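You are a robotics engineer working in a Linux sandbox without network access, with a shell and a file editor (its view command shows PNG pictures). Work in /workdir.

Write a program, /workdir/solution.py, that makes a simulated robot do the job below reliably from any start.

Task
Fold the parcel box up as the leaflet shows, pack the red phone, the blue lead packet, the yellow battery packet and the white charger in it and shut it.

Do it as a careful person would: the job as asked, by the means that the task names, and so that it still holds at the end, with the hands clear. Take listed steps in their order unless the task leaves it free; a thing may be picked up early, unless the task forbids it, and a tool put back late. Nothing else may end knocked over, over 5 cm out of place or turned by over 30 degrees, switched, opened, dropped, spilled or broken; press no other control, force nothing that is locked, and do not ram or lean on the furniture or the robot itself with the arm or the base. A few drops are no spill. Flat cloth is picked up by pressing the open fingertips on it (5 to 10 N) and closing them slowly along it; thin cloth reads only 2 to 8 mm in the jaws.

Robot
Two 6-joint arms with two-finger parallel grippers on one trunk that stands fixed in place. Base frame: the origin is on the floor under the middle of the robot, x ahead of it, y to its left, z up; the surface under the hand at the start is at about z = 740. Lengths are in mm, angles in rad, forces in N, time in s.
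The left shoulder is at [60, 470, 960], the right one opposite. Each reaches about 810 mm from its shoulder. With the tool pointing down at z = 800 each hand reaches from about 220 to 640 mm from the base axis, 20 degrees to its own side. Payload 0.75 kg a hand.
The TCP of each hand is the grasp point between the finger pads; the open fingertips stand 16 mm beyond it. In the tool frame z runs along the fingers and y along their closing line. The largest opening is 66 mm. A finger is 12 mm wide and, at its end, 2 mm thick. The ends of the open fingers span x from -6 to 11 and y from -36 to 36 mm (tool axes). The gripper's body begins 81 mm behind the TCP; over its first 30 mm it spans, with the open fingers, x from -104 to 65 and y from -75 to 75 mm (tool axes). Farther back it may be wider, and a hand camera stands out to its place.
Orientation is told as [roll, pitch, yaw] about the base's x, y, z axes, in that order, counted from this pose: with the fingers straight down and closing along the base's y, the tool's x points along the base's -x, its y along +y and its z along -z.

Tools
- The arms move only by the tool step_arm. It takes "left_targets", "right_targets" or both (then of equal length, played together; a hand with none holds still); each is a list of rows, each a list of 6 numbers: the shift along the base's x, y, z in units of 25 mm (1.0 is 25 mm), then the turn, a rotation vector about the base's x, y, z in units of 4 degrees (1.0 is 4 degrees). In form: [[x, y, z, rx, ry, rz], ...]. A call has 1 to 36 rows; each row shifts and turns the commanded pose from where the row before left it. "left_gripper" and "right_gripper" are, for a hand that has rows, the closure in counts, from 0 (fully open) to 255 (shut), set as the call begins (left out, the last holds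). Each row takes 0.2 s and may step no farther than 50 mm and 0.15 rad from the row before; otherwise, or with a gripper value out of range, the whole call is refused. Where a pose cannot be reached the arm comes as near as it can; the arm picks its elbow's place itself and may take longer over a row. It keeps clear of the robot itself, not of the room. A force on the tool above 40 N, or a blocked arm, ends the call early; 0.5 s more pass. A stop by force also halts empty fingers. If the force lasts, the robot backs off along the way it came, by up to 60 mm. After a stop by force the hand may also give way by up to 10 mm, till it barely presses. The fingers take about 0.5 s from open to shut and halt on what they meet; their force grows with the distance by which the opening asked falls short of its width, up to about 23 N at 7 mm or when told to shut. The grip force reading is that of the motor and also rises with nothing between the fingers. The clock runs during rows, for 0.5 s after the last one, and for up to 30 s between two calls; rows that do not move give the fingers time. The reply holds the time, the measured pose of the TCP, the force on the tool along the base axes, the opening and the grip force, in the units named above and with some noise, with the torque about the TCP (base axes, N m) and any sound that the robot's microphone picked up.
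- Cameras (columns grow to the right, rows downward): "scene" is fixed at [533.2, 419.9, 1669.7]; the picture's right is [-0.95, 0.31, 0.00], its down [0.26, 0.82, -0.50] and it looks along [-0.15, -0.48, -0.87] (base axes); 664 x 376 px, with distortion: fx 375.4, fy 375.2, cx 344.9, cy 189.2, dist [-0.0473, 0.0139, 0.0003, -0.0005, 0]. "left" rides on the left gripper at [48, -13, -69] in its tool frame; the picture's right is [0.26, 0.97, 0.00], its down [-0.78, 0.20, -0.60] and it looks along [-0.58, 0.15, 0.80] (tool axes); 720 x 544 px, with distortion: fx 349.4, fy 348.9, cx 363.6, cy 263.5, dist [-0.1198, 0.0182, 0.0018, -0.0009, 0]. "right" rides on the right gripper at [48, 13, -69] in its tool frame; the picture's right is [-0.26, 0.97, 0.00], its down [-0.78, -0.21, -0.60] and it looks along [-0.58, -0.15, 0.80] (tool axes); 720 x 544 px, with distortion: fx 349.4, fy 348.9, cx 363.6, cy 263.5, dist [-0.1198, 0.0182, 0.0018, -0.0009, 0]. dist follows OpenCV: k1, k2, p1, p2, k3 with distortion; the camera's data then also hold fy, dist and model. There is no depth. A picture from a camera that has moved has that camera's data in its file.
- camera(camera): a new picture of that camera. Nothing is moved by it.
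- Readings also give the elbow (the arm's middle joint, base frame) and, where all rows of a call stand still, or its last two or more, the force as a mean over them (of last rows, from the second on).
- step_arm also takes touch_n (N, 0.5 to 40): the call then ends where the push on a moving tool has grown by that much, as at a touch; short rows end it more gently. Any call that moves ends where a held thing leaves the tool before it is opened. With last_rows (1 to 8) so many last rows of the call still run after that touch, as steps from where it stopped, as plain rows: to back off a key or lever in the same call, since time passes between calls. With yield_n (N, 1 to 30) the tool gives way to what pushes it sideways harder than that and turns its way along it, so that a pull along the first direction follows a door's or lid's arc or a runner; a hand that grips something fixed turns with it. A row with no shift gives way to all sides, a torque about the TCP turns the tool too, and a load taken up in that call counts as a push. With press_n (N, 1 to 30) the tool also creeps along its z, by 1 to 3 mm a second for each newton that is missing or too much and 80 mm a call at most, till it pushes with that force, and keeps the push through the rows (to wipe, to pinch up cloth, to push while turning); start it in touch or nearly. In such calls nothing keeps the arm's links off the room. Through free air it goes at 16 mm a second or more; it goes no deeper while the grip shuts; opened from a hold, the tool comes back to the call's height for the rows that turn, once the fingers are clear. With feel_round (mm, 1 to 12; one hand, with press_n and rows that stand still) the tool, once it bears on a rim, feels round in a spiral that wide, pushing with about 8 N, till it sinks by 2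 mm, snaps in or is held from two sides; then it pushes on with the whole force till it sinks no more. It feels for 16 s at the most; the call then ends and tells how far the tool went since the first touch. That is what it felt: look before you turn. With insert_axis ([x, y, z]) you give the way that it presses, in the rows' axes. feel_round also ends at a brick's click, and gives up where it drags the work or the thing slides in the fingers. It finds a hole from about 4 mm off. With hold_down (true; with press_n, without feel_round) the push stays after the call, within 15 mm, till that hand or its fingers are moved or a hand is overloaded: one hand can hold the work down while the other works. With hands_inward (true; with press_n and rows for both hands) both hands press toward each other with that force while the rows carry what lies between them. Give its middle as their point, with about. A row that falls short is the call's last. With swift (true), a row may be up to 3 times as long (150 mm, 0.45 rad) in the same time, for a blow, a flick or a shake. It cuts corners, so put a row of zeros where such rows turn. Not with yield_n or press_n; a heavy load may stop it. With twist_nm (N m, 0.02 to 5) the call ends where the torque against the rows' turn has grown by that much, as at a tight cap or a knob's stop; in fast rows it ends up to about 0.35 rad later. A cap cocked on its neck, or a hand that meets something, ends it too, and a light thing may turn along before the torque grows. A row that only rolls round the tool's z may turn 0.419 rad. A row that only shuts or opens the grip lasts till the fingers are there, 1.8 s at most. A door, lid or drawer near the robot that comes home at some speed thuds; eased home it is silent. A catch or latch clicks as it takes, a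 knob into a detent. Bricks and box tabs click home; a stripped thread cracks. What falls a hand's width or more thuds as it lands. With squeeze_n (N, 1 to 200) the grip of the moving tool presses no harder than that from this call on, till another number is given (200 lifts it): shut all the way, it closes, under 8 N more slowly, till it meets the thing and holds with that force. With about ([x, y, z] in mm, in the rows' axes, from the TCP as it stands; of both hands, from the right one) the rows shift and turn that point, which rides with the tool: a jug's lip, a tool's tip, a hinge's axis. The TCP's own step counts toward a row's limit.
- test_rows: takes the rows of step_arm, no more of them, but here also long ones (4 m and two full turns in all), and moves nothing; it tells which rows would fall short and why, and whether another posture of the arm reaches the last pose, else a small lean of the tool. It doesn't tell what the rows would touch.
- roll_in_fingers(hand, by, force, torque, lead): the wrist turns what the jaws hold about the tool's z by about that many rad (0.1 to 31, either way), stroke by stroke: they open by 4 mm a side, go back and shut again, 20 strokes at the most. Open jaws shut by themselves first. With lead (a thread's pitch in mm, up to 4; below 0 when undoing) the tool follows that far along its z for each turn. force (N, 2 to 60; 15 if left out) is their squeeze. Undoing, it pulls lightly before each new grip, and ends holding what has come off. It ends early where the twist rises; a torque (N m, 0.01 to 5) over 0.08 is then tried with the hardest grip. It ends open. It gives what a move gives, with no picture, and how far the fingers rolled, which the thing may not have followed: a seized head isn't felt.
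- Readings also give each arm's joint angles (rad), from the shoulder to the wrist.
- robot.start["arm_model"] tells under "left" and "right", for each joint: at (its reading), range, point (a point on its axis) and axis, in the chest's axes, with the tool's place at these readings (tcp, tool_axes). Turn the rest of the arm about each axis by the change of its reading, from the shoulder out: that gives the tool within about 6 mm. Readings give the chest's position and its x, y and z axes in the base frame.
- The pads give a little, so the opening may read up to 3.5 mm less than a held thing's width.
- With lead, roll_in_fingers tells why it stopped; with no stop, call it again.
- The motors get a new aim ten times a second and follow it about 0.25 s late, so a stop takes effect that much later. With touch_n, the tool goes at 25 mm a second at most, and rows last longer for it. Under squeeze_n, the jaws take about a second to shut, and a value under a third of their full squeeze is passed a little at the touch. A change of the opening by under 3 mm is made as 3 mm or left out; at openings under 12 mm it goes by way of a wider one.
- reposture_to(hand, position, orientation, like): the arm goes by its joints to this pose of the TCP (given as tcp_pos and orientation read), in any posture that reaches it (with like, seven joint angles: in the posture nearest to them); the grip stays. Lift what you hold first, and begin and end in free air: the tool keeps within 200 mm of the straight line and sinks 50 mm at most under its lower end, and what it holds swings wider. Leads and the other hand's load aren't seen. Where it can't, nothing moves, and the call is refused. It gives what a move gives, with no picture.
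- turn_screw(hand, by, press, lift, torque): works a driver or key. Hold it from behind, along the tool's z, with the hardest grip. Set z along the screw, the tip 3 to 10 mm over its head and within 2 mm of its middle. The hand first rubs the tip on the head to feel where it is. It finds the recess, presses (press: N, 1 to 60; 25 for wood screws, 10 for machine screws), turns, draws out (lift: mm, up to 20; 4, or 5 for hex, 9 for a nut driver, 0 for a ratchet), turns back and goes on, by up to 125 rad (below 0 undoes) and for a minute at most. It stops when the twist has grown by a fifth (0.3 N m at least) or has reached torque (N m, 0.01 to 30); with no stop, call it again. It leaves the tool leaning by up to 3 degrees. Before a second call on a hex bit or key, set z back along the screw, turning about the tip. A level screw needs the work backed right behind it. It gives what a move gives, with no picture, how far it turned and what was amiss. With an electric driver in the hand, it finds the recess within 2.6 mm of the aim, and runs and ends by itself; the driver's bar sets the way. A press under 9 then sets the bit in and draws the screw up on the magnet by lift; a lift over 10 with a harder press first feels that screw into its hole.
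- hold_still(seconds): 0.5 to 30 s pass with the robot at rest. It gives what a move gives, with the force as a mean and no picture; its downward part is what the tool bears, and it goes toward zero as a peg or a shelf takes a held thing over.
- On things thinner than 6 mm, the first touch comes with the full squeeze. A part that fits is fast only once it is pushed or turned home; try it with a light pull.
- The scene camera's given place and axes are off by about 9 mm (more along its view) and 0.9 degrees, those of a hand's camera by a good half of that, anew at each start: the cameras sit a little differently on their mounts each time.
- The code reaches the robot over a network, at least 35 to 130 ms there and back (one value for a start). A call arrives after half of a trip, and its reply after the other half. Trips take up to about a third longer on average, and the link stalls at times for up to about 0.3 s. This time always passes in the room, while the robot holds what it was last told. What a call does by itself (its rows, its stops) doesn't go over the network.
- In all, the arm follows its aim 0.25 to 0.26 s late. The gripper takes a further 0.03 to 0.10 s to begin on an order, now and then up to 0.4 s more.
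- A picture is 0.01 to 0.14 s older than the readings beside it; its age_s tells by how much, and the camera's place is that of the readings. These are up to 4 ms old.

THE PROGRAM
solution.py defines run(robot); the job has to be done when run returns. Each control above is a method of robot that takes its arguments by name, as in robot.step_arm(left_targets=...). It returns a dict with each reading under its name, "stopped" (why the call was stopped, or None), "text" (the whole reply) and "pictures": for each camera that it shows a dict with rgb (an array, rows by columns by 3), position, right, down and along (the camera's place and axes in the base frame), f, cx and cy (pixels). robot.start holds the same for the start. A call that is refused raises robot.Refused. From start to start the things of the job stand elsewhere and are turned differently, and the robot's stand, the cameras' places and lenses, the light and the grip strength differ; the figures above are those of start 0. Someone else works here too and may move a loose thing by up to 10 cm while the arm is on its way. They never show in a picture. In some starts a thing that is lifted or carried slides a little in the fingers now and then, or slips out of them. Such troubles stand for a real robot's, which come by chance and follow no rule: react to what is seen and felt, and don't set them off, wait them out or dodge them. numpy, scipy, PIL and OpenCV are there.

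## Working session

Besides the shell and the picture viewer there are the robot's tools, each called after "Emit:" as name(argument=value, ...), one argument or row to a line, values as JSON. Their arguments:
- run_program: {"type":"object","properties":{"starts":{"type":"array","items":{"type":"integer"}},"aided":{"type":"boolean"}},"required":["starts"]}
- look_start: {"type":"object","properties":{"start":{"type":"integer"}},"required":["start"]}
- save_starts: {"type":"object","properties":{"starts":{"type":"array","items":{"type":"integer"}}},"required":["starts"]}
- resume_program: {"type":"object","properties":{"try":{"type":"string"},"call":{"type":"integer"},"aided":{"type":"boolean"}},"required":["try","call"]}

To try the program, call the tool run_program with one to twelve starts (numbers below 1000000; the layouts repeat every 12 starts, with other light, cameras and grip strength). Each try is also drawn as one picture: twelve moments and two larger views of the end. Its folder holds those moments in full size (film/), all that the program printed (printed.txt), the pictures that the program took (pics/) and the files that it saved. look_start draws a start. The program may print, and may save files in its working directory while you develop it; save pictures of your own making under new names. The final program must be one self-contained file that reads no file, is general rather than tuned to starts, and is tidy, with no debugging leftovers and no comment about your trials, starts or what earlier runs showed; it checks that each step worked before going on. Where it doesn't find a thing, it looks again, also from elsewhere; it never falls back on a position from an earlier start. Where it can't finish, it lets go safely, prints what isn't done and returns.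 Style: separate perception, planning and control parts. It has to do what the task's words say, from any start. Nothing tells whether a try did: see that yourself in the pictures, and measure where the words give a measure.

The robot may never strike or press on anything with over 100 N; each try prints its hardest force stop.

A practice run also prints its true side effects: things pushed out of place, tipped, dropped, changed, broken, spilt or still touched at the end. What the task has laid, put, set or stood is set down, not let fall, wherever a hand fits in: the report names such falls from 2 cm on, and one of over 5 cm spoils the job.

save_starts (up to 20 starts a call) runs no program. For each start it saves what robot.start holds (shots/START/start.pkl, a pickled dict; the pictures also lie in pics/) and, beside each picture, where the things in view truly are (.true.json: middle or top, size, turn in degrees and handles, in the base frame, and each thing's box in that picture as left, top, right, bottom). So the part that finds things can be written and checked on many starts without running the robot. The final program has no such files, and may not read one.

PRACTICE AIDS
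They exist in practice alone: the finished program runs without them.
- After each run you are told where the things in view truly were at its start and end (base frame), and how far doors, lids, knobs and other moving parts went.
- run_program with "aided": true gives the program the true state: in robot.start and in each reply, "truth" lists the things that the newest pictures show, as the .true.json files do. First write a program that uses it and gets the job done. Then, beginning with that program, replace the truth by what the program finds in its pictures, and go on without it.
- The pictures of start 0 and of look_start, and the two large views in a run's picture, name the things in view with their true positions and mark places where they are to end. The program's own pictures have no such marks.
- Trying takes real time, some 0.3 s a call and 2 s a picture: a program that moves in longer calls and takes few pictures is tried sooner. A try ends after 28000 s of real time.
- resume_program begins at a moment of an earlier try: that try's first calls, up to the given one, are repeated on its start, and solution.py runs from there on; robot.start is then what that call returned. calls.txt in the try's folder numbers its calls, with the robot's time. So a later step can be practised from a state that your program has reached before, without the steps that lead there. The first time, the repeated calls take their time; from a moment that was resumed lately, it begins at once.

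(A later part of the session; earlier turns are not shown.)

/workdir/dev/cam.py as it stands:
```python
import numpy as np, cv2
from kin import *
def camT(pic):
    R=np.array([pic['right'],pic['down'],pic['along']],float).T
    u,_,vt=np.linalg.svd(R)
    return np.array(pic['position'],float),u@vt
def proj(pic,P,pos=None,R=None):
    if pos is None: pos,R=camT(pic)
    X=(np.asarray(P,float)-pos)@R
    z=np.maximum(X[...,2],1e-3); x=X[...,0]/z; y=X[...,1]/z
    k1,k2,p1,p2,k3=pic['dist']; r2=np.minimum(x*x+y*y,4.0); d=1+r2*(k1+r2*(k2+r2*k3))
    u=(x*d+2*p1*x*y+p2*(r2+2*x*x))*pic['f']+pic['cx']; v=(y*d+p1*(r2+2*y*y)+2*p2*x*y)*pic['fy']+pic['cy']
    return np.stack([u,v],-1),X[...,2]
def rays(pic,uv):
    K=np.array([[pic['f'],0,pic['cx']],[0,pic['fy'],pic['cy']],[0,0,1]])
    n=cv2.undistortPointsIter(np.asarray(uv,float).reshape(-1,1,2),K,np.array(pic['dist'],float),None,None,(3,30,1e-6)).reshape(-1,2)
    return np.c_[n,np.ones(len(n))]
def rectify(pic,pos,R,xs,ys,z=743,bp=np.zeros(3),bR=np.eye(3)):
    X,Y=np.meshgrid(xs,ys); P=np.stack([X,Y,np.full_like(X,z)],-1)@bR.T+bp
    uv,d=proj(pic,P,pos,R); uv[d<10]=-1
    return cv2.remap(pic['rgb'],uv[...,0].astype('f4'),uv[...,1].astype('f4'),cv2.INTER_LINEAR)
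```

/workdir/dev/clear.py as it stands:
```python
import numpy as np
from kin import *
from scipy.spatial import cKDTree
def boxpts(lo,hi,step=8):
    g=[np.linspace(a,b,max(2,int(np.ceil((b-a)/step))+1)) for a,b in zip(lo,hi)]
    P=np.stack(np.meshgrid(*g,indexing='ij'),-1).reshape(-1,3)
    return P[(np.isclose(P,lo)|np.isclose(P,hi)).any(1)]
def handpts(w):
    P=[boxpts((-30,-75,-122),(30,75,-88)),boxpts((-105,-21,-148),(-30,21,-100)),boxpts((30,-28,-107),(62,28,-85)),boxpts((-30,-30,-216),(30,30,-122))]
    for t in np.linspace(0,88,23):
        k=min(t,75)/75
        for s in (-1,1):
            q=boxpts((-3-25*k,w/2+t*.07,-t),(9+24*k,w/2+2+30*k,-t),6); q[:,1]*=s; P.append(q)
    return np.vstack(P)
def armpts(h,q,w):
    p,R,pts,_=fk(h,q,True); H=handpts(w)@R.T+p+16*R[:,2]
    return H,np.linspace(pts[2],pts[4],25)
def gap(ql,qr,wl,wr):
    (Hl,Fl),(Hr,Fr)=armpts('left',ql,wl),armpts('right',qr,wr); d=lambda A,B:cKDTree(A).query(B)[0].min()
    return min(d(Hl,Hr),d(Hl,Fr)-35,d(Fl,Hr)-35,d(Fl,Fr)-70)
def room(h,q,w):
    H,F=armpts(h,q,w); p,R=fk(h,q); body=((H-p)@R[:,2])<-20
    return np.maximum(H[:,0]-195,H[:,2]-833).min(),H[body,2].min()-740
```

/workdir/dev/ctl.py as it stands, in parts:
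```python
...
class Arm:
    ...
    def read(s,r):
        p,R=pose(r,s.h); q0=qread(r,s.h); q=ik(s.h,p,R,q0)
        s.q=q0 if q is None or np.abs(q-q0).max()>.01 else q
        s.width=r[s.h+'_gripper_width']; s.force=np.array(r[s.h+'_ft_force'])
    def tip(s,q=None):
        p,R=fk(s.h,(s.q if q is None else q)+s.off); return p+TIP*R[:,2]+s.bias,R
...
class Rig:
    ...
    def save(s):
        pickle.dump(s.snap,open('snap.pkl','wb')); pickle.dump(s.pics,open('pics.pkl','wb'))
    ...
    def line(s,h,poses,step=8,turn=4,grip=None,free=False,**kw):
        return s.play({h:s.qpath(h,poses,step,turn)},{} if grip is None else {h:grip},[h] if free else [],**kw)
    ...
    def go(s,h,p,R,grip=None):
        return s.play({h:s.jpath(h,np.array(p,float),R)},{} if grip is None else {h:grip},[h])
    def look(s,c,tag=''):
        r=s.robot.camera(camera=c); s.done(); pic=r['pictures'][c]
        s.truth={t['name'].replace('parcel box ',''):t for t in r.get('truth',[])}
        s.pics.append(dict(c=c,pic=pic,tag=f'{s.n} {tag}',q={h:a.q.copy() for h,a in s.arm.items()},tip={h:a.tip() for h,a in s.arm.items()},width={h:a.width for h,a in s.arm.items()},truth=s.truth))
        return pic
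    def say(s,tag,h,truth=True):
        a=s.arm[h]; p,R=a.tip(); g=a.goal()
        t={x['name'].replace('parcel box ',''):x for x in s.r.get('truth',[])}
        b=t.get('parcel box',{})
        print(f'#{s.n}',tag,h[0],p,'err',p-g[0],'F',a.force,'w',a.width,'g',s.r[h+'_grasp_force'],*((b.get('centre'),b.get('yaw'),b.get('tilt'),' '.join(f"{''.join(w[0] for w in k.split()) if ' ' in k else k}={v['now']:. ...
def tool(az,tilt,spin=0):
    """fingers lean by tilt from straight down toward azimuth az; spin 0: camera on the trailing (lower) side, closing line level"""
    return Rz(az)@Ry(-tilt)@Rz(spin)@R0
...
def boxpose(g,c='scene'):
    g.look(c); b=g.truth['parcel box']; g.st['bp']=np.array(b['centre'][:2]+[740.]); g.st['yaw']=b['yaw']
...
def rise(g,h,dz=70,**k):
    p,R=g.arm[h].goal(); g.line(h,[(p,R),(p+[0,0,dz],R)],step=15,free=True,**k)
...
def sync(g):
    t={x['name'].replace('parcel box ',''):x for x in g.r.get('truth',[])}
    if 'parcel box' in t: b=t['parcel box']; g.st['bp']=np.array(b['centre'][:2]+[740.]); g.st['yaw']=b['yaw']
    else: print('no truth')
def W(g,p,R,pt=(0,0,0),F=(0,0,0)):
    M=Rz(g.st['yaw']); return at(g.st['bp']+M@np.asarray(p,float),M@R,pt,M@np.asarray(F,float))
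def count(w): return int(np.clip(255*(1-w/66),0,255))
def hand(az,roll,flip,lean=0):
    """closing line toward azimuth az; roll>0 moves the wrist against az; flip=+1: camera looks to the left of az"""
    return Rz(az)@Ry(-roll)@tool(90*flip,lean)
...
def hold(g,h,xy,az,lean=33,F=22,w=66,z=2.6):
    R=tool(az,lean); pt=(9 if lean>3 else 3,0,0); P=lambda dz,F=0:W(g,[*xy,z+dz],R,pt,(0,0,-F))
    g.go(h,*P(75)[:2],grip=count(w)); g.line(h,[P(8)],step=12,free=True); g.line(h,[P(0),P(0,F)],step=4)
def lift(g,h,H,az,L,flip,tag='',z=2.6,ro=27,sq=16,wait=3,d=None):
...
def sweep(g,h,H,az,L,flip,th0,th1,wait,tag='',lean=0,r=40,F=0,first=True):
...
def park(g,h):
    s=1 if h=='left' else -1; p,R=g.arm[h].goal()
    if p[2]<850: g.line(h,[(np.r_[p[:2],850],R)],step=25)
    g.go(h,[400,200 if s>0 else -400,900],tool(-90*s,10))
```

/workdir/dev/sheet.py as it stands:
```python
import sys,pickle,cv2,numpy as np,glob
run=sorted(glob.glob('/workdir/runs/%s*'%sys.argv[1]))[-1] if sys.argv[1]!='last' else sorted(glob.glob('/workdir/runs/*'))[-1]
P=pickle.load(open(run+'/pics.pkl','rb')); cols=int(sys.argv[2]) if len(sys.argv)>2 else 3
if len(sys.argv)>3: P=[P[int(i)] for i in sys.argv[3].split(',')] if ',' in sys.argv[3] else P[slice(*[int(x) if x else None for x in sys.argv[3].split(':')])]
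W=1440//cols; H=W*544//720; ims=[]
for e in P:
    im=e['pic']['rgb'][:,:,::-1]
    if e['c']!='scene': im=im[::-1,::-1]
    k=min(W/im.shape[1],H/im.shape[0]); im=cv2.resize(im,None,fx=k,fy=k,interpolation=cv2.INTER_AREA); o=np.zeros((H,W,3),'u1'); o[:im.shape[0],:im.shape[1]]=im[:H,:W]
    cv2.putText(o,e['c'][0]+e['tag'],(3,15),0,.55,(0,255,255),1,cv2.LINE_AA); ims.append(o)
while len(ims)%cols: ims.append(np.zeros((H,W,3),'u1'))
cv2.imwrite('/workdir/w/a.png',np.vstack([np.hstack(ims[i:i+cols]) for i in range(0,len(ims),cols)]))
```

View /workdir/w/a.png

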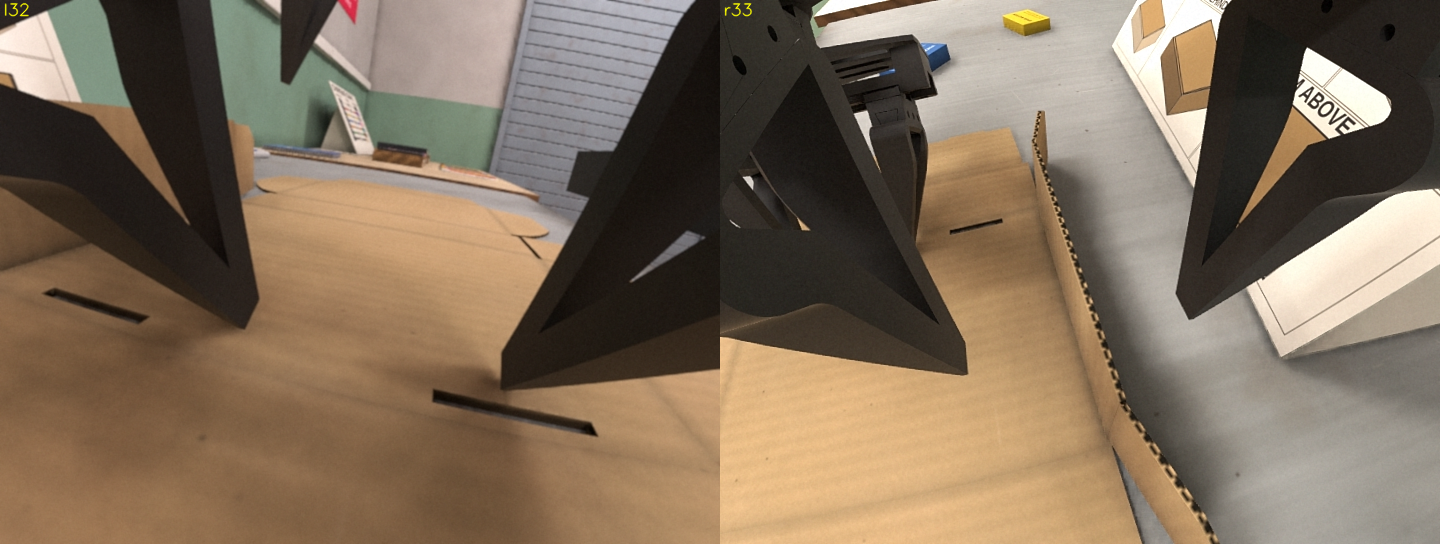

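```bash
cd /workdir; cat >> dev/ctl.py <<'E'
def ear(g,h,sx,sy,e0=-18,e1=115,wait=4,lean=30,r=42,z=9):
    R=tool(-90*sy,lean); pt=(-3,np.sign(R[0,1]*sx)*33,0)
    def P(e,o=1.3,z=z):
        c,s=np.cos(np.radians(e)),np.sin(np.radians(e))
        return W(g,[sx*(101.5-r*s+o*c),sy*(78.3+r*c+o*s),z+6],R,pt)
    g.go(h,*P(e0,14,80)[:2],grip=0); g.line(h,[P(e0,14)],step=12,free=True)
    g.line(h,[P(e) for e in np.linspace(e0,e1,10)]+[P(e1)]*int(wait*5),step=10); g.say(f'ear{sx}{sy} in',h)
    g.line(h,[P(90),P(50,6),P(50,10,80)],step=15,free=True); g.say(f'ear{sx}{sy} rest',h)
E
cat > solution.py <<'E'
import sys; sys.path.insert(0,'/workdir/dev')
from ctl import *
def run(robot):
    g=Rig(robot,('021_start7',33)); h='right'
    try:
        boxpose(g,'right'); rise(g,h,40); park(g,h); rise(g,'left')
        hold(g,'left',(-15,-62),90); g.say('hold','left'); sync(g)
        lift(g,h,(101.5,55),0,55.1,1,'near'); sync(g)
        sweep(g,h,(101.5,55),0,55.1,1,15,152,7,'near'); g.look(h)
        rise(g,h,30); park(g,h); rise(g,'left'); hold(g,'left',(0,-50),90); sync(g)
        for sx in (1,-1): ear(g,h,sx,1)
        g.look(h); rise(g,'left'); park(g,'left'); hold(g,h,(0,50),-90,30); sync(g)
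        for sx in (1,-1): ear(g,'left',sx,-1)
        g.look('left'); g.look(h)
    finally: g.save()
E
python3 dev/dry.py 417 -124 -179
```

```text
d -3.7
dry ok
```

Emit:
resume_program(
  try="021_start7",
  call=33,
  aided=true,
)

```text
start 7: the program ran to its end; ended at 234 s after 57 calls; force stops 0; side effects: px box is still touched; picture: runs/022_start7/film.png
truly, at the start (base frame, mm): parcel box middle [374.0, -13.0, 741.0], turned -173.0 degrees; red phone middle [289.0, 369.0, 748.0], turned -99.0 degrees; parcel box inside top [375.0, -14.0, 743.0], turned -173.0 degrees; blue lead packet middle [414.0, 263.0, 750.0], turned 144.0 degrees; yellow battery packet middle [570.0, 366.0, 748.0], turned 21.0 degrees; white charger middle [302.0, 276.0, 752.0], turned 53.0 degrees; parcel box right side middle [246.0, -28.0, 741.0], turned to 0.0 degrees (shut 90.0, open 0.0); parcel box right front ear middle [233.0, 79.0, 741.0], turned to -0.0 degrees (shut 90.0, open 0.0); parcel box front wall middle [361.0, 96.0, 741.0], turned to -0.0 degrees (shut 90.0, open 0.0); parcel box wall top middle [358.0, 127.0, 741.0], turned to -0.0 degrees (shut 90.0, open 0.0); parcel box right back ear middle [259.0, -135.0, 741.0], turned to 0.0 degrees (shut 90.0, open 0.0); parcel box inner wall middle [354.0, 157.0, 741.0], turned to -0.0 degrees (shut 90.0, open 0.0); parcel box back wall middle [387.0, -121.0, 741.0], turned to -0.0 degrees (shut 90.0, open 0.0); parcel box left side middle [503.0, 3.0, 741.0], turned to 0.0 degrees (shut 90.0, open 0.0); parcel box left front ear middle [490.0, 110.0, 741.0], turned to -0.0 degrees (shut 90.0, open 0.0); parcel box right lid wing middle [283.0, -242.0, 741.0], turned to 0.0 degrees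 (shut 90.0, open 0.0)
truly, at the end (base frame, mm): parcel box middle [419.0, -122.0, 741.0], turned -179.0 degrees; red phone middle [289.0, 369.0, 748.0], turned -99.0 degrees; parcel box inside top [419.0, -123.0, 743.0], turned -179.0 degrees; blue lead packet middle [414.0, 263.0, 750.0], turned 144.0 degrees; yellow battery packet middle [570.0, 366.0, 748.0], turned 21.0 degrees; white charger middle [302.0, 276.0, 752.0], turned 53.0 degrees; parcel box back wall middle [421.0, -231.0, 741.0], turned to 0.2 degrees (shut 90.0, open 0.0); parcel box left front ear middle [495.0, -31.0, 773.0], turned to 69.2 degrees (shut 90.0, open 0.0); parcel box right back ear middle [340.0, -219.0, 771.0], turned to 52.6 degrees (shut 90.0, open 0.0); parcel box left back ear middle [502.0, -215.0, 772.0], turned to 55.8 degrees (shut 90.0, open 0.0); parcel box front wall middle [417.0, -12.0, 742.0], turned to -0.0 degrees (shut 90.0, open 0.0); parcel box wall top middle [416.0, 19.0, 742.0], turned to 0.4 degrees (shut 90.0, open 0.0); parcel box inner wall middle [415.0, 49.0, 742.0], turned to 0.1 degrees (shut 90.0, open 0.0); parcel box right side middle [314.0, -124.0, 769.0], turned to 83.5 degrees (shut 90.0, open 0.0); parcel box left side middle [524.0, -119.0, 769.0], turned to 81.6 degrees (shut 90.0, open 0.0); parcel box right front ear middle [339.0, -34.0, 772.0], turned to 67.5 degrees (shut 90.0, open 0.0)
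truly, parts that move: parcel box right side turns from 90 (shut) to 0 (open) degrees: 0 at the start, 0 to 145.6 on the way, 83.5 at the end; parcel box right front ear turns from 90 (shut) to 0 (open) degrees: -0 at the start, -25.9 to 118.6 on the way, 67.5 at the end; parcel box front wall turns from 90 (shut) to 0 (open) degrees: -0 at the start, -0 to 0.2 on the way, -0 at the end; parcel box wall top turns from 90 (shut) to 0 (open) degrees: -0 at the start, -0 to 0.4 on the way, 0.4 at the end; parcel box right back ear turns from 90 (shut) to 0 (open) degrees: 0 at the start, -25.8 to 103.5 on the way, 52.6 at the end; parcel box inner wall turns from 90 (shut) to 0 (open) degrees: -0 at the start, -0 to 0.1 on the way, 0.1 at the end; parcel box back wall turns from 90 (shut) to 0 (open) degrees: -0 at the start, -0 to 0.2 on the way, 0.2 at the end; parcel box left side turns from 90 (shut) to 0 (open) degrees: 0 at the start, 0 to 148.8 on the way, 81.6 at the end
#40 hold l [432.1 -68.4 747.2] err [ 1.   0.9 -0.3] F [ 12.2 -12.6  23.5] w 66.0 g 0.0 [418.0, -125.0, 741.0] -179.0 0 lfe=-16 ls=87
#44 near land r [ 288.9 -186.6  740.7] err [-1.1 -1.4 -0.7] F [ 2.1  0.8 22.5] w 66.0 g 0.0 [417.0, -124.0, 741.0] -179.0 0 lfe=-16 ls=87
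#45 near shut r [ 291.7 -187.   741. ] err [-1.  -1.8 -0.5] F [-7.5 -5.9 22.8] w 59.3 g 14.3 [417.0, -124.0, 741.0] -179.0 0 lfe=-16 ls=87
d 5.9
#46 near top r [ 293.4 -186.4  755.2] err [-2.8 -1.3 -1.6] F [-9.7 -6.5 23.5] w 54.2 g 8.6 [417.0, -124.0, 741.0] -179.0 0 lfe=-16 ls=87 rs=31
#48 near rel r [ 290.1 -185.4  751.5] err [ 0.1 -0.2  0.9] F [ 4.6  5.6 -3.5] w 66.0 g 0.0 [418.0, -124.0, 741.0] -179.0 0 lfe=-16 ls=87 rs=14
#50 near over r [ 380.1 -180.2  765.4] err [-5.1  2.4  3. ] F [-15.8 -10.   13.4] w 66.0 g 0.0 [419.0, -123.0, 741.0] -179.0 0 lbe=-16 lfe=-16 ls=87 rbe=-11 rfe=-11 rs=141
#52 near rest r [ 324.2 -186.1  816.6] err [-1.3 -2.5 -1. ] F [ 0.5 -1.3 -5. ] w 66.0 g 0.0 [419.0, -123.0, 741.0] -178.0 0 lfe=-16 ls=87 rbe=-11 rfe=-11 rs=86
#65 ear11 in r [ 391.6 -189.3  751.5] err [ 1.4 -0.4 -2. ] F [-3.4 -3.4  3.1] w 66.0 g 0.1 [419.0, -123.0, 741.0] -179.0 0 lbe=-16 ls=87 rbe=104 rfe=-11 rs=85
#66 ear11 rest r [ 379.3 -241.6  824.8] err [ 1.  -1.3  0.3] F [-1.1  0.2 -4.7] w 66.0 g 0.1 [419.0, -123.0, 741.0] -179.0 0 ls=87 rbe=58 rfe=-11 rs=85
#70 ear-11 in r [ 451.4 -189.   751.9] err [ 1.4 -1.2 -1.6] F [-5.7 -4.8  3.1] w 66.0 g 0.1 [418.0, -123.0, 741.0] -179.0 0 lbe=100 ls=87 rbe=58 rfe=-11 rs=85
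#71 ear-11 rest r [ 463.8 -239.1  824.9] err [ 0.1 -0.3  0.4] F [ 0.3 -0.2 -4.4] w 66.0 g 0.0 [418.0, -123.0, 741.0] -179.0 0 lbe=56 ls=87 rbe=58 rfe=-11 rs=85
#82 ear1-1 in l [388.9 -57.1 751.2] err [ 0.9  1.1 -2.3] F [0.6 0.1 1.9] w 65.9 g 0.0 [419.0, -122.0, 741.0] -179.0 0 lbe=56 lfe=-16 ls=87 rbe=53 rfe=119 rs=83
#83 ear1-1 rest l [373.   -5.8 821.7] err [-1.2  1.4 -2.8] F [-0.8 -0.4 -5. ] w 66.0 g 0.1 [419.0, -122.0, 741.0] -179.0 0 lbe=56 ls=87 rbe=53 rfe=68 rs=84
#87 ear-1-1 in l [448.8 -56.  752.6] err [ 1.1  1.2 -0.9] F [-6.4  8.2  2.6] w 66.0 g 0.1 [419.0, -122.0, 741.0] -179.0 0 lbe=56 lfe=121 ls=84 rbe=53 rfe=68 rs=84
#88 ear-1-1 rest l [459.5  -6.8 824.4] err [-0.2 -1.1 -0.1] F [ 0.5 -1.  -4.3] w 66.0 g 0.0 [419.0, -122.0, 741.0] -179.0 0 lbe=56 lfe=69 ls=82 rbe=53 rfe=68 rs=84
```

```bash
cd /workdir
cat >> dev/ctl.py <<'E'
cs=lambda t:(np.cos(np.radians(t)),np.sin(np.radians(t)))
def strip(g,h,flip=-1,x=0,y0=-81.7,az=-90,L=114.5,top=88,wait=4,push=14):
    n=Rz(az)@np.array([1.,0,0]); H=np.array([x,y0,1.3]); R=hand(az,-10,flip); pt=(3,np.sign(R[:,1]@n)*33,0)
    P=lambda u,z,Fu=0,Fz=0:W(g,H+n*u+[0,0,z],R,pt,n*Fu+[0,0,Fz])
    g.go(h,*P(L+9,75)[:2],grip=0); g.line(h,[P(L+9,7)],step=12,free=True)
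    g.line(h,[P(L+9,-1.3),P(L+9,-1.3,0,-6),P(L,-1.3,-push,-6)],step=3); g.say('push',h)
    ps=[]
    for t in (2,5,10,15,20):
        c,s=cs(t); f=np.interp(t,[2,20],[push*.8,7]); ps.append(P(L*c,L*s-1.3,-f*c,3-f*s))
    g.line(h,ps,step=5); g.say('20',h); ps=[]
    for t in np.r_[30:top:10,top]:
        c,s=cs(t); ps.append(P(L*c,L*s-np.interp(t,[20,60],[2,18]),np.interp(t,[20,60,80],[-6,-2,0])))
    g.line(h,ps+[ps[-1]]*int(wait*5),step=10); g.say('top',h)
    g.line(h,[P(50,L*.8),P(L*.85,L*.7),P(L*.85,L+5)],step=15,free=True); g.say('rest',h)
def roll(g,h,flip=-1,lean=15,x=0):
    az=-90; n=Rz(az)@np.array([1.,0,0]); H=np.array([x,-81.7,1.3])
    def P(u,z,ro,y,F=0):
        R=hand(az,ro,flip,lean); return W(g,H+n*u+[0,0,z],R,(6,np.sign(R[:,1]@n)*y,0),n*F)
    g.line(h,[P(100,118,-18,-35),P(100,62,-18,-35)],step=15,free=True,grip=0)
    g.line(h,[P(95*cs(t)[0],95*cs(t)[1],-18,-35) for t in (45,60,75,90)],step=10); g.say('wall',h)
    for fs in ((15,30,45),(60,75,90),(100,)):
        g.line(h,[P(-40*cs(f)[1],55+40*cs(f)[0],-18,-34,-2) for f in fs],step=8); g.say(f'f{fs[-1]}',h)
    g.look('right')
    for w,z,ro in ((42,34,-18),(34,27,-10),(24,23,-5),(14,21,0)):
        g.line(h,[P(-2,z,ro,w/2)]*3,grip=count(w),squeeze_n=200); g.say(f'w{w}',h)
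    g.line(h,[P(-1,20,0,5)]*8,grip=255); g.say('shut',h); g.look('right')
    g.line(h,[P(-3.3,20,0,0)]*3,grip=count(30)); g.line(h,[P(-3.3,85,0,0)],step=15,free=True); g.say('rest',h)
E
cat > solution.py <<'E'
import sys; sys.path.insert(0,'/workdir/dev')
from ctl import *
def run(robot):
    g=Rig(robot,('022_start7',90)); h='left'
    try:
        boxpose(g,'right'); strip(g,h); g.look('right'); sync(g); roll(g,h); g.look(h)
    finally: g.save()
E
tail -1 runs/022_start7/calls.txt; python3 dev/dry.py 419 -122 -179
```

```text
90 233.5 s cameraTraceback (most recent call last):
  File "/workdir/dev/dry.py", line 17, in <module>
    runpy.run_path('/workdir/solution.py')['run'](R); print('dry ok')
    ~~~~~~~~~~~~~~~~~~~~~~~~~~~~~~~~~~~~~~~~~~~~~^^^
  File "/workdir/solution.py", line 6, in run
    boxpose(g,'right'); strip(g,h); g.look('right'); sync(g); roll(g,h); g.look(h)
                        ~~~~~^^^^^
  File "/workdir/dev/ctl.py", line 239, in strip
    g.line(h,ps+[ps[-1]]*int(wait*5),step=10); g.say('top',h)
    ~~~~~~^^^^^^^^^^^^^^^^^^^^^^^^^^^^^^^^^^^
  File "/workdir/dev/ctl.py", line 99, in line
    return s.play({h:s.qpath(h,poses,step,turn)},{} if grip is None else {h:grip},[h] if free else [],**kw)
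                     ~~~~~~~^^^^^^^^^^^^^^^^^^^
  File "/workdir/dev/ctl.py", line 94, in qpath
    if not ok(q,.02): raise RuntimeError(f'unreachable {h} {p} {q}')
                      ^^^^^^^^^^^^^^^^^^^^^^^^^^^^^^^^^^^^^^^^^^^^^^
RuntimeError: unreachable left [420.8 -52.9 841.8] None
```

```bash
cd /workdir; python3 - <<'E'
s=open('dev/ctl.py').read()
s=s.replace("P=lambda u,z,Fu=0,Fz=0:W(g,H+n*u+[0,0,z],R,pt,n*Fu+[0,0,Fz])","P=lambda u,z,Fu=0,Fz=0:W(g,H+n*u+[0,0,z],hand(az,np.interp(u,[20,90],[-22,-10]),flip),pt,n*Fu+[0,0,Fz])").replace("def roll(g,h,flip=-1,lean=15","def roll(g,h,flip=-1,lean=22")
open('dev/ctl.py','w').write(s)
E
python3 dev/dry.py 419 -122 -179 2>&1 | tail -8
```

```text
  !103 after w42 gap 10 deck 121 table 55
  !104 after w34 gap 7 deck 120 table 51
  !105 after w24 gap 2 deck 121 table 50
  !106 after w14 gap 5 deck 120 table 49
  !107 after shut gap 7 deck 120 table 49
  !108 after shut gap 7 deck 125 table 62
dry ok
```

```bash
cd /workdir; cat > solution.py <<'E'
import sys; sys.path.insert(0,'/workdir/dev')
from ctl import *
def run(robot):
    g=Rig(robot,('022_start7',90)); h='left'
    try:
        boxpose(g,'right'); rise(g,'right'); hold(g,'right',(0,72),-90,33); sync(g)
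        strip(g,h); g.look('right'); sync(g); roll(g,h); g.look(h)
    finally: g.save()
E
grep -c "def roll" dev/ctl.py; python3 dev/dry.py 419 -122 -179 2>&1 | tail -8
```

```text
1
dry ok
```

Emit:
resume_program(
  try="022_start7",
  call=90,
  aided=true,
)

```text
start 7: the program ran to its end; ended at 289 s after 27 calls; force stops 0; side effects: px box is still touched; px box inner is still touched; px box back is still touched; picture: runs/023_start7/film.png
truly, at the start (base frame, mm): parcel box middle [374.0, -13.0, 741.0], turned -173.0 degrees; red phone middle [289.0, 369.0, 748.0], turned -99.0 degrees; parcel box inside top [375.0, -14.0, 743.0], turned -173.0 degrees; blue lead packet middle [414.0, 263.0, 750.0], turned 144.0 degrees; yellow battery packet middle [570.0, 366.0, 748.0], turned 21.0 degrees; white charger middle [302.0, 276.0, 752.0], turned 53.0 degrees; parcel box right side middle [246.0, -28.0, 741.0], turned to 0.0 degrees (shut 90.0, open 0.0); parcel box right front ear middle [233.0, 79.0, 741.0], turned to -0.0 degrees (shut 90.0, open 0.0); parcel box front wall middle [361.0, 96.0, 741.0], turned to -0.0 degrees (shut 90.0, open 0.0); parcel box wall top middle [358.0, 127.0, 741.0], turned to -0.0 degrees (shut 90.0, open 0.0); parcel box right back ear middle [259.0, -135.0, 741.0], turned to 0.0 degrees (shut 90.0, open 0.0); parcel box inner wall middle [354.0, 157.0, 741.0], turned to -0.0 degrees (shut 90.0, open 0.0); parcel box back wall middle [387.0, -121.0, 741.0], turned to -0.0 degrees (shut 90.0, open 0.0); parcel box left side middle [503.0, 3.0, 741.0], turned to 0.0 degrees (shut 90.0, open 0.0); parcel box left front ear middle [490.0, 110.0, 741.0], turned to -0.0 degrees (shut 90.0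, open 0.0); parcel box right lid wing middle [283.0, -242.0, 741.0], turned to 0.0 degrees (shut 90.0, open 0.0)
truly, at the end (base frame, mm): parcel box middle [424.0, -125.0, 741.0], turned 180.0 degrees; red phone middle [289.0, 369.0, 748.0], turned -99.0 degrees; parcel box inside top [424.0, -127.0, 743.0], turned 180.0 degrees; blue lead packet middle [414.0, 263.0, 750.0], turned 144.0 degrees; yellow battery packet middle [570.0, 366.0, 748.0], turned 21.0 degrees; white charger middle [302.0, 276.0, 752.0], turned 53.0 degrees; parcel box inner wall middle [424.0, -56.0, 818.0], turned to 30.6 degrees (shut 90.0, open 0.0); parcel box back wall middle [423.0, -235.0, 741.0], turned to 0.2 degrees (shut 90.0, open 0.0); parcel box wall top middle [425.0, -33.0, 799.0], turned to 33.7 degrees (shut 90.0, open 0.0); parcel box front wall middle [425.0, -38.0, 769.0], turned to 77.7 degrees (shut 90.0, open 0.0); parcel box right back ear middle [340.0, -221.0, 772.0], turned to 52.2 degrees (shut 90.0, open 0.0); parcel box left back ear middle [505.0, -221.0, 772.0], turned to 55.7 degrees (shut 90.0, open 0.0); parcel box right front ear middle [348.0, -45.0, 773.0], turned to 87.0 degrees (shut 90.0, open 0.0); parcel box left front ear middle [501.0, -46.0, 773.0], turned to 87.0 degrees (shut 90.0, open 0.0); parcel box lid middle [422.0, -339.0, 742.0], turned to -0.2 degrees (shut 90.0, open 0.0); parcel box right side middle [318.0, -124.0, 769.0], turned to 81.2 degrees (shut 90.0, open 0.0)
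truly, parts that move: parcel box right side turns from 90 (shut) to 0 (open) degrees: 0 at the start, 0 to 145.6 on the way, 81.2 at the end; parcel box right front ear turns from 90 (shut) to 0 (open) degrees: -0 at the start, -25.9 to 120.8 on the way, 87 at the end; parcel box front wall turns from 90 (shut) to 0 (open) degrees: -0 at the start, -0 to 95.3 on the way, 77.7 at the end; parcel box wall top turns from 90 (shut) to 0 (open) degrees: -0 at the start, -0 to 50.3 on the way, 33.7 at the end; parcel box right back ear turns from 90 (shut) to 0 (open) degrees: 0 at the start, -25.8 to 103.5 on the way, 52.2 at the end; parcel box inner wall turns from 90 (shut) to 0 (open) degrees: -0 at the start, -0 to 52.9 on the way, 30.6 at the end; parcel box back wall turns from 90 (shut) to 0 (open) degrees: -0 at the start, -0 to 0.8 on the way, 0.2 at the end; parcel box left side turns from 90 (shut) to 0 (open) degrees: 0 at the start, 0 to 87.4 on the way, 81.2 at the end
#98 push l [420.9  46.1 745.6] err [ 0.8  2.4 -0.2] F [-10.6  29.9  15.9] w 66.0 g 0.5 [420.0, -121.0, 741.0] -179.0 0 lbe=56 lfe=69 rbe=52 rfe=67 rs=83
#99 20 l [422.4  37.  785.8] err [2.1 0.2 0.9] F [-0.1  7.4 -3.4] w 66.0 g 0.1 [420.0, -122.0, 741.0] -179.0 0 fw=10 iw=10 lbe=56 lfe=69 rbe=52 rfe=67 rs=83 wt=11
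#100 top l [424.6 -63.7 850.7] err [2.6 1.2 0.6] F [-7.5 12.   2.5] w 66.0 g 0.0 [421.0, -122.0, 741.0] -179.0 0 fw=58 iw=12 lbe=56 lfe=78 rbe=52 rfe=78 rs=74 wt=50
#101 rest l [420.8  26.7 866. ] err [ 0.4  0.1 -0.5] F [-0.1 -1.6 -4. ] w 66.0 g 0.0 [421.0, -122.0, 741.0] -179.0 0 fw=29 lbe=56 lfe=69 ls=75 rbe=52 rs=74 wt=27
#104 wall l [425.8  -4.2 826. ] err [ 1.3  2.1 -1.6] F [-5.6  9.7  1.8] w 65.7 g 0.1 [421.0, -122.0, 742.0] -179.0 1 fw=71 iw=7 lbe=56 lfe=83 ls=73 rbe=52 rfe=82 rs=72 wt=43
#105 f45 l [426.5 -36.3 817.5] err [ 1.4 -0.9  1.3] F [-4.9 11.6  2.3] w 65.7 g 0.0 [421.0, -122.0, 741.0] -179.0 0 fw=92 iw=7 lbe=56 lfe=103 ls=75 rbe=52 rfe=104 rs=73 wt=42
#106 f90 l [428.8 -50.1 803.4] err [ 3.6 -2.9 15.5] F [-9.6 17.2 12.8] w 64.9 g 0.0 [421.0, -122.0, 741.0] -179.0 0 fw=95 iw=20 lbe=56 lfe=116 ls=78 rbe=52 rfe=119 rs=77 wt=49
#107 f100 l [429.6 -51.8 801.2] err [ 4.4 -5.3 20.2] F [-5.5 10.1 16.9] w 64.6 g 0.1 [421.0, -122.0, 741.0] -179.0 0 fw=95 iw=24 lbe=56 lfe=117 ls=78 rbe=52 rfe=119 rs=77 wt=48
#109 w42 l [431.9 -61.  802.4] err [ 6.4  0.5 18.5] F [-15.3  25.9  19.4] w 42.6 g 2.8 [423.0, -124.0, 741.0] -180.0 0 fw=94 iw=28 lbe=56 lfe=116 ls=79 rbe=52 rfe=118 rs=79 wt=50
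#110 w34 l [433.8 -62.3 803.1] err [ 8.4 -3.7 29.6] F [-12.1  18.8  18.8] w 37.6 g 8.5 [424.0, -125.0, 741.0] 180.0 0 fw=94 iw=40 lbe=56 lfe=116 ls=80 rbe=52 rfe=117 rs=79 wt=42
#111 w24 l [434.2 -62.  802.4] err [ 8.8 -8.  34.9] F [-8.4 15.4 19.4] w 36.0 g 24.3 [424.0, -125.0, 741.0] 180.0 0 fw=94 iw=53 lbe=56 lfe=115 ls=80 rbe=52 rfe=117 rs=80 wt=34
#112 w14 l [436.5 -58.6 805. ] err [11.2 -9.3 40.4] F [-7.9 12.7 20.3] w 16.0 g 4.9 [424.0, -125.0, 741.0] 180.0 0 fw=94 iw=36 lbe=56 lfe=120 ls=80 rbe=52 rfe=121 rs=80 wt=47
#113 shut l [436.2 -56.8 805.9] err [ 10.9 -10.6  42.3] F [  6.9 -12.4  12.3] w 0.0 g 22.9 [424.0, -125.0, 741.0] 180.0 0 fw=92 iw=36 lbe=56 lfe=114 ls=81 rbe=52 rfe=114 rs=81 wt=50
#116 rest l [427.6 -41.5 828.8] err [2.4 2.  0.2] F [ 0.2 -0.3 -4.5] w 29.9 g 0.1 [424.0, -125.0, 741.0] 180.0 0 fw=78 iw=31 lbe=56 lfe=87 ls=81 rbe=52 rfe=87 rs=81 wt=34
```

```bash
cd /workdir; python3 dev/sheet.py last 3 -4:
```

```text
(no output)
```

View /workdir/w/a.png

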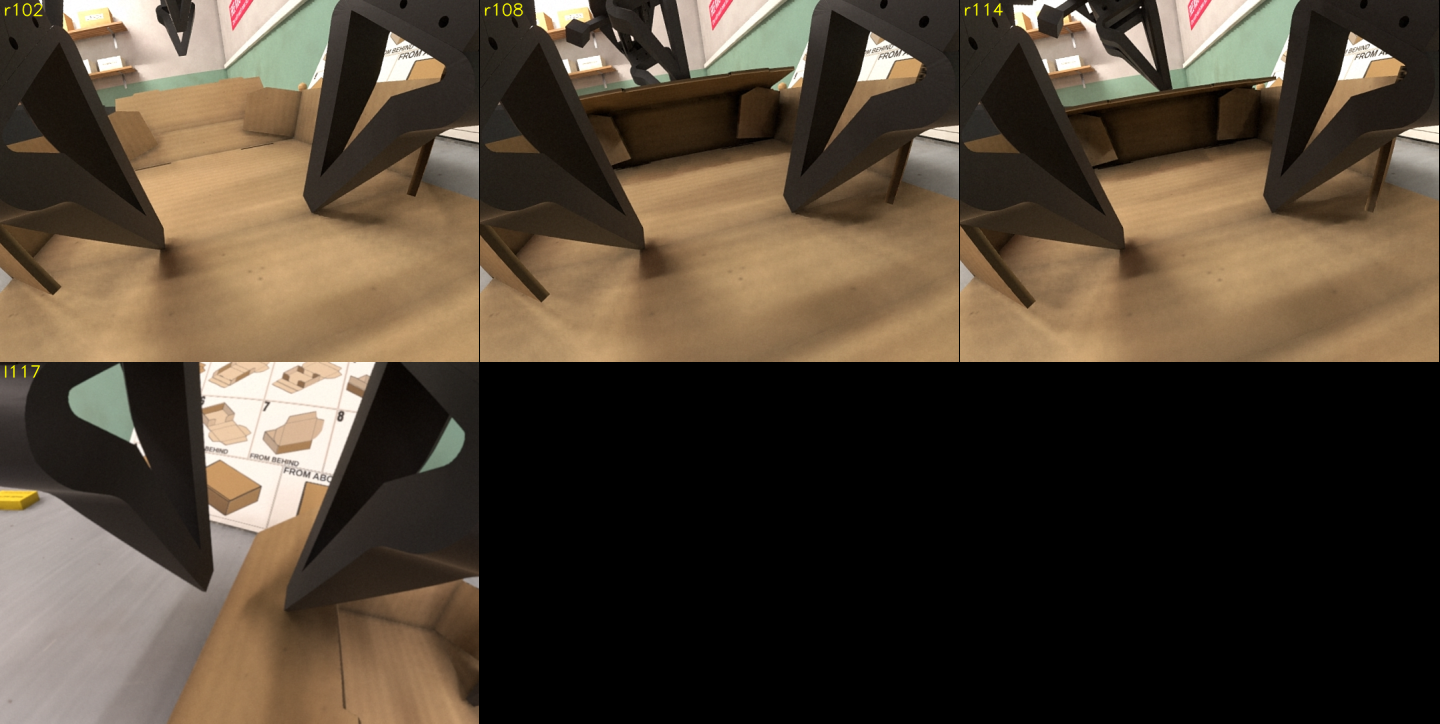

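```bash
cd /workdir
cat > solution.py <<'E'
import sys; sys.path.insert(0,'/workdir/dev')
from ctl import *
def ang(g,*names):
    t={x['name'].replace('parcel box ',''):x for x in g.r.get('truth',[])}
    return [t.get(n,{}).get('now') for n in names]
def run(robot):
    g=Rig(robot,('022_start7',52)); h='right'
    try:
        boxpose(g,'right'); R=hand(0,0,1)
        P=lambda u,z:W(g,[101.5+u,55,1.3+z],R)
        g.line(h,[P(0,75),P(0,40)],grip=0); now=86
        def push(t,wait,extra=0):
            nonlocal now
            c,s=cs(t); sg=1 if t>now else -1; r=40 if t>90 else 55; u=r*c+sg*(1.3*s-33-extra); z=min(40*s,40)
            mid=[P(40*cs(a)[0]-32,40*cs(a)[1]) for a in (100,120,140) if a<t]
            g.line(h,mid+[P(u,z)]*int(1+wait*5),step=10); a=ang(g,'right side','right back ear'); F=g.arm[h].force
            g.line(h,mid[::-1]+[P(8,42)]*3,step=10); b=ang(g,'right side','right back ear')
            g.line(h,[P(8,42)]*20); c=ang(g,'right side','right back ear'); now=c[0] or now
            print(t,wait,a,'->',b,c,F)
        for t,w in ((78,.5),(95,.5),(70,.5),(95,.5),(60,.5),(95,.5),(60,6),(95,6),(120,6),(150,8)): push(t,w)
        push(165,8); push(175,8)
    finally: g.save()
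E
python3 dev/dry.py 419 -122 -179 2>&1 | tail -4 | cut -c1-200
```

```text
150 8 [None, None] -> [None, None] [None, None] [ 0.5 -1.3 -5. ]
165 8 [None, None] -> [None, None] [None, None] [ 0.5 -1.3 -5. ]
175 8 [None, None] -> [None, None] [None, None] [ 0.5 -1.3 -5. ]
dry ok
```

Emit:
resume_program(
  try="022_start7",
  call=52,
  aided=true,
)

```text
start 7: the program ran to its end; ended at 299 s after 42 calls; force stops 0; side effects: px box is still touched; picture: runs/024_start7/film.png
truly, at the start (base frame, mm): parcel box middle [374.0, -13.0, 741.0], turned -173.0 degrees; red phone middle [289.0, 369.0, 748.0], turned -99.0 degrees; parcel box inside top [375.0, -14.0, 743.0], turned -173.0 degrees; blue lead packet middle [414.0, 263.0, 750.0], turned 144.0 degrees; yellow battery packet middle [570.0, 366.0, 748.0], turned 21.0 degrees; white charger middle [302.0, 276.0, 752.0], turned 53.0 degrees; parcel box right side middle [246.0, -28.0, 741.0], turned to 0.0 degrees (shut 90.0, open 0.0); parcel box right front ear middle [233.0, 79.0, 741.0], turned to -0.0 degrees (shut 90.0, open 0.0); parcel box front wall middle [361.0, 96.0, 741.0], turned to -0.0 degrees (shut 90.0, open 0.0); parcel box wall top middle [358.0, 127.0, 741.0], turned to -0.0 degrees (shut 90.0, open 0.0); parcel box right back ear middle [259.0, -135.0, 741.0], turned to 0.0 degrees (shut 90.0, open 0.0); parcel box inner wall middle [354.0, 157.0, 741.0], turned to -0.0 degrees (shut 90.0, open 0.0); parcel box back wall middle [387.0, -121.0, 741.0], turned to -0.0 degrees (shut 90.0, open 0.0); parcel box left side middle [503.0, 3.0, 741.0], turned to 0.0 degrees (shut 90.0, open 0.0); parcel box left front ear middle [490.0, 110.0, 741.0], turned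 to -0.0 degrees (shut 90.0, open 0.0); parcel box right lid wing middle [283.0, -242.0, 741.0], turned to 0.0 degrees (shut 90.0, open 0.0)
truly, at the end (base frame, mm): parcel box middle [420.0, -121.0, 741.0], turned -178.0 degrees; red phone middle [289.0, 369.0, 748.0], turned -99.0 degrees; parcel box inside top [420.0, -123.0, 743.0], turned -178.0 degrees; blue lead packet middle [414.0, 263.0, 750.0], turned 144.0 degrees; white charger middle [302.0, 276.0, 752.0], turned 53.0 degrees; parcel box right back ear middle [304.0, -224.0, 771.0], turned to -45.1 degrees (shut 90.0, open 0.0); parcel box front wall middle [416.0, -12.0, 742.0], turned to 0.1 degrees (shut 90.0, open 0.0); parcel box right side middle [322.0, -124.0, 769.0], turned to 96.7 degrees (shut 90.0, open 0.0); parcel box left front ear middle [527.0, -11.0, 769.0], turned to -15.6 degrees (shut 90.0, open 0.0); parcel box left side middle [523.0, -118.0, 769.0], turned to 87.1 degrees (shut 90.0, open 0.0); parcel box inner wall middle [415.0, 49.0, 742.0], turned to -0.0 degrees (shut 90.0, open 0.0); parcel box back wall middle [423.0, -230.0, 742.0], turned to 0.1 degrees (shut 90.0, open 0.0); parcel box right front ear middle [298.0, -26.0, 771.0], turned to -45.1 degrees (shut 90.0, open 0.0); parcel box right lid wing middle [309.0, -341.0, 742.0], turned to 0.1 degrees (shut 90.0, open 0.0); parcel box left back ear middle [534.0, -224.0, 769.0], turned to -15.6 degrees (shut 90.0, open 0.0); parcel box lid middle [427.0, -334.0, 742.0], turned to -0.2 degrees (shut 90.0, open 0.0)
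truly, parts that move: parcel box right side turns from 90 (shut) to 0 (open) degrees: 0 at the start, 0 to 161.6 on the way, 96.7 at the end; parcel box right front ear turns from 90 (shut) to 0 (open) degrees: -0 at the start, -78.9 to -0 on the way, -45.1 at the end; parcel box front wall turns from 90 (shut) to 0 (open) degrees: -0 at the start, -0 to 0.1 on the way, 0.1 at the end; parcel box wall top turns from 90 (shut) to 0 (open) degrees: -0 at the start, -0 to -0 on the way, 0 at the end; parcel box right back ear turns from 90 (shut) to 0 (open) degrees: 0 at the start, -78.9 to 0.2 on the way, -45.1 at the end; parcel box inner wall turns from 90 (shut) to 0 (open) degrees: -0 at the start, -0 to -0 on the way, -0 at the end; parcel box back wall turns from 90 (shut) to 0 (open) degrees: -0 at the start, -0 to 0.2 on the way, 0.1 at the end; parcel box left side turns from 90 (shut) to 0 (open) degrees: 0 at the start, 0 to 87.4 on the way, 87.1 at the end
78 0.5 [75.9, -10.9] -> [75.8, -10.9] [75.8, -10.9] [ 5.7  6.4 -2.6]
95 0.5 [96.1, -10.9] -> [85.9, -10.9] [85.9, -10.9] [-7.8 -6.4  2.9]
70 0.5 [68.0, -10.9] -> [68.8, -10.9] [68.8, -10.9] [ 5.2  6.4 -3.1]
95 0.5 [96.5, -10.9] -> [85.9, -10.9] [85.9, -10.9] [-7.1 -5.1  1.2]
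  !67 gap 55 deck 8 table 72
60 0.5 [57.0, -6.5] -> [68.8, -8.0] [68.8, -8.0] [ 6.6  5.6 -2.6]
95 0.5 [97.0, -8.0] -> [85.9, -8.0] [85.9, -8.1] [-7.5 -6.1  1.2]
  !73 gap 55 deck 8 table 72
60 6 [56.2, -6.2] -> [68.8, -8.0] [68.8, -8.0] [ 4.1  4.2 -2.3]
95 6 [98.5, -8.1] -> [85.9, -8.1] [85.9, -8.1] [-4.1 -3.5  1.3]
120 6 [123.1, -8.1] -> [85.9, -8.1] [85.9, -8.1] [-5.6 -4.7  1.9]
150 8 [147.7, -31.1] -> [87.9, -14.4] [87.9, -14.4] [-11.7  -7.6   8.2]
165 8 [160.2, -75.7] -> [95.4, -42.3] [95.4, -42.2] [-12.5  -8.1  12.6]
175 8 [161.6, -78.9] -> [96.7, -45.1] [96.7, -45.1] [-16.9 -13.   24.4]
```

```bash
cd /workdir
python3 - <<'E'
s=open('dev/ctl.py').read()
s+='''
def inbox(g,h,pt):
    p,R=g.arm[h].tip(); return Rz(-g.st['yaw'])@(p+R@np.array(pt,float)-g.st['bp'])
def sweep(g,h,H,az,L,flip,th0,th1,wait,tag='',lean=0,r=42):
    n=Rz(az)@np.array([1.,0,0]); H=np.array([*H,1.3]); R=hand(az,-2,flip,lean); pt=(9 if lean>3 else -3 if lean<-3 else 3,np.sign(R[:,1]@n)*33,0)
    P=lambda u,z,F=(0,0,0):W(g,H+n*u+[0,0,z],R,pt,F); c=lambda t:np.cos(np.radians(t)); s=lambda t:np.sin(np.radians(t))
    ps=[]
    for t in np.r_[np.arange(th0,th1,10),th1]:
        if t<=90: k=L-7; ps.append(P(k*c(t),max(k*s(t)-(k-r)*1.5,1)))
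        else: ps.append(P(r*c(t)+1.3*s(t),r*s(t)-1.3*c(t)))
    g.line(h,[P(L*c(th0)+9,max(L*s(th0)-12,1)+8),P(L*c(th0)+9,max(L*s(th0)-12,1))],grip=0)
    g.line(h,ps,step=10); F=np.zeros(2); t=th1; T=np.array([r*c(t)+1.3*s(t),r*s(t)-1.3*c(t)]); held=0
    for i in range(14):
        b=inbox(g,h,pt)-H; m=np.array([b@n,b[2]]); th=np.degrees(np.arctan2(m[1],m[0])+np.arcsin(1.3/np.linalg.norm(m)))%360
        g.say(f'{tag} th {th:.0f} r {np.linalg.norm(m):.0f} F {F}',h)
        if abs(th-th1)>2: F+=.6*(T-m); F*=min(1,22/np.linalg.norm(F))
        else: held+=1
        if held>=wait/1.5: break
        g.line(h,[P(*T,n*F[0]+[0,0,F[1]])]*5)
    g.line(h,[P(*T)]+[P(r*c(t)+3*s(t),r*s(t)-3*c(t)) for t in np.arange(th1-20,105,-20)]+[P(-8,r),P(-8,L+8),P(15,L+25)],step=14,free=True); g.say(tag+' rest',h)
def ear(g,h,sx,sy,e0=-28,lean=30,r=42,z=15,wend=20,wait=6):
    R=tool(-90*sy,lean); sg=np.sign(R[0,1]*sx)
    Q=lambda u,v,y,z=z:W(g,[sx*(101.5-u),sy*(78.3-v),z],R,(-3,sg*y,0))
    def P(e,o=1.3,z=z):
        c,s=cs(e); return Q(r*s-o*c,-r*c-o*s,33,z)
    g.go(h,*P(e0,12,85)[:2],grip=0); g.line(h,[P(e0,12)],step=12,free=True)
    g.line(h,[P(e) for e in np.linspace(e0,108,9)]+[P(108)]*6,step=10); g.say(f'ear{sx}{sy} in',h)
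    g.line(h,[Q(40,-66,33),Q(30,-66,-33),Q(30,0,-33),Q(30,30,-33)],step=12); g.say('pass2',h)
    g.line(h,[Q(wend/2-1.3,38,0)]*int(wait*5),grip=count(wend)); g.say('pinch',h)
    g.line(h,[Q(20,45,0),Q(-8,45,33,45),Q(4,45,33,45),Q(4,45,33,45),Q(-4,45,33,50),Q(-4,45,33,85)],grip=0,step=12,free=True); g.say('rest',h)
'''
open('dev/ctl.py','w').write(s)
E
cat > solution.py <<'E'
import sys; sys.path.insert(0,'/workdir/dev')
from ctl import *
def run(robot):
    g=Rig(robot,('021_start7',26)); h='right'
    try:
        boxpose(g,'left')
        sweep(g,h,(-101.5,50),180,55.1,1,15,152,6,'far'); rise(g,h,30); park(g,h); rise(g,'left')
        hold(g,'left',(-15,-62),90); sync(g)
        lift(g,h,(101.5,55),0,55.1,1,'near'); sync(g)
        sweep(g,h,(101.5,55),0,55.1,1,15,152,6,'near'); g.look(h)
        rise(g,h,30); park(g,h); rise(g,'left'); hold(g,'left',(0,-55),90); sync(g)
        for sx in (1,-1): ear(g,h,sx,1)
        g.look(h); rise(g,'left'); park(g,'left'); hold(g,h,(0,72),-90,33); sync(g)
        for sx in (1,-1): ear(g,'left',sx,-1)
        g.look('left'); g.look(h)
    finally: g.save()
E
python3 dev/dry.py 419 -124 -179 2>&1 | tail -14 | cut -c1-200
```

```text
    ~~~~~~~~~~~~~~~~~~~~~~~~~~~~~~~~~~~~~~~~~~~~~^^^
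  File "/workdir/solution.py", line 14, in run
    for sx in (1,-1): ear(g,'left',sx,-1)
                      ~~~^^^^^^^^^^^^^^^^
  File "/workdir/dev/ctl.py", line 281, in ear
    g.line(h,[Q(40,-66,33),Q(30,-66,-33),Q(30,0,-33),Q(30,30,-33)],step=12); g.say('pass2',h)
    ~~~~~~^^^^^^^^^^^^^^^^^^^^^^^^^^^^^^^^^^^^^^^^^^^^^^^^^^^^^^^^^^^^^^^^^
  File "/workdir/dev/ctl.py", line 99, in line
    return s.play({h:s.qpath(h,poses,step,turn)},{} if grip is None else {h:grip},[h] if free else [],**kw)
                     ~~~~~~~^^^^^^^^^^^^^^^^^^^
  File "/workdir/dev/ctl.py", line 94, in qpath
    if not ok(q,.02): raise RuntimeError(f'unreachable {h} {p} {q}')
                      ^^^^^^^^^^^^^^^^^^^^^^^^^^^^^^^^^^^^^^^^^^^^^^
RuntimeError: unreachable left [521.7 -19.3 753.5] [ 0.7  1.2  0.5  0.5  1.  -1. ]
```

```bash
cd /workdir; sed -i "s/ear(g,'left',sx,-1)/ear(g,'left',sx,-1,lean=40)/" solution.py; python3 dev/dry.py 419 -124 -179 2>&1 | tail -14 | cut -c1-200
```

```text
    ~~~~~~~~~~~~~~~~~~~~~~~~~~~~~~~~~~~~~~~~~~~~~^^^
  File "/workdir/solution.py", line 14, in run
    for sx in (1,-1): ear(g,'left',sx,-1,lean=40)
                      ~~~^^^^^^^^^^^^^^^^^^^^^^^^
  File "/workdir/dev/ctl.py", line 281, in ear
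    g.line(h,[Q(40,-66,33),Q(30,-66,-33),Q(30,0,-33),Q(30,30,-33)],step=12); g.say('pass2',h)
    ~~~~~~^^^^^^^^^^^^^^^^^^^^^^^^^^^^^^^^^^^^^^^^^^^^^^^^^^^^^^^^^^^^^^^^^
  File "/workdir/dev/ctl.py", line 99, in line
    return s.play({h:s.qpath(h,poses,step,turn)},{} if grip is None else {h:grip},[h] if free else [],**kw)
                     ~~~~~~~^^^^^^^^^^^^^^^^^^^
  File "/workdir/dev/ctl.py", line 94, in qpath
    if not ok(q,.02): raise RuntimeError(f'unreachable {h} {p} {q}')
                      ^^^^^^^^^^^^^^^^^^^^^^^^^^^^^^^^^^^^^^^^^^^^^^
RuntimeError: unreachable left [522.1 -41.6 753.1] [ 0.7  1.2  0.6  0.7  0.9 -1.2]
```

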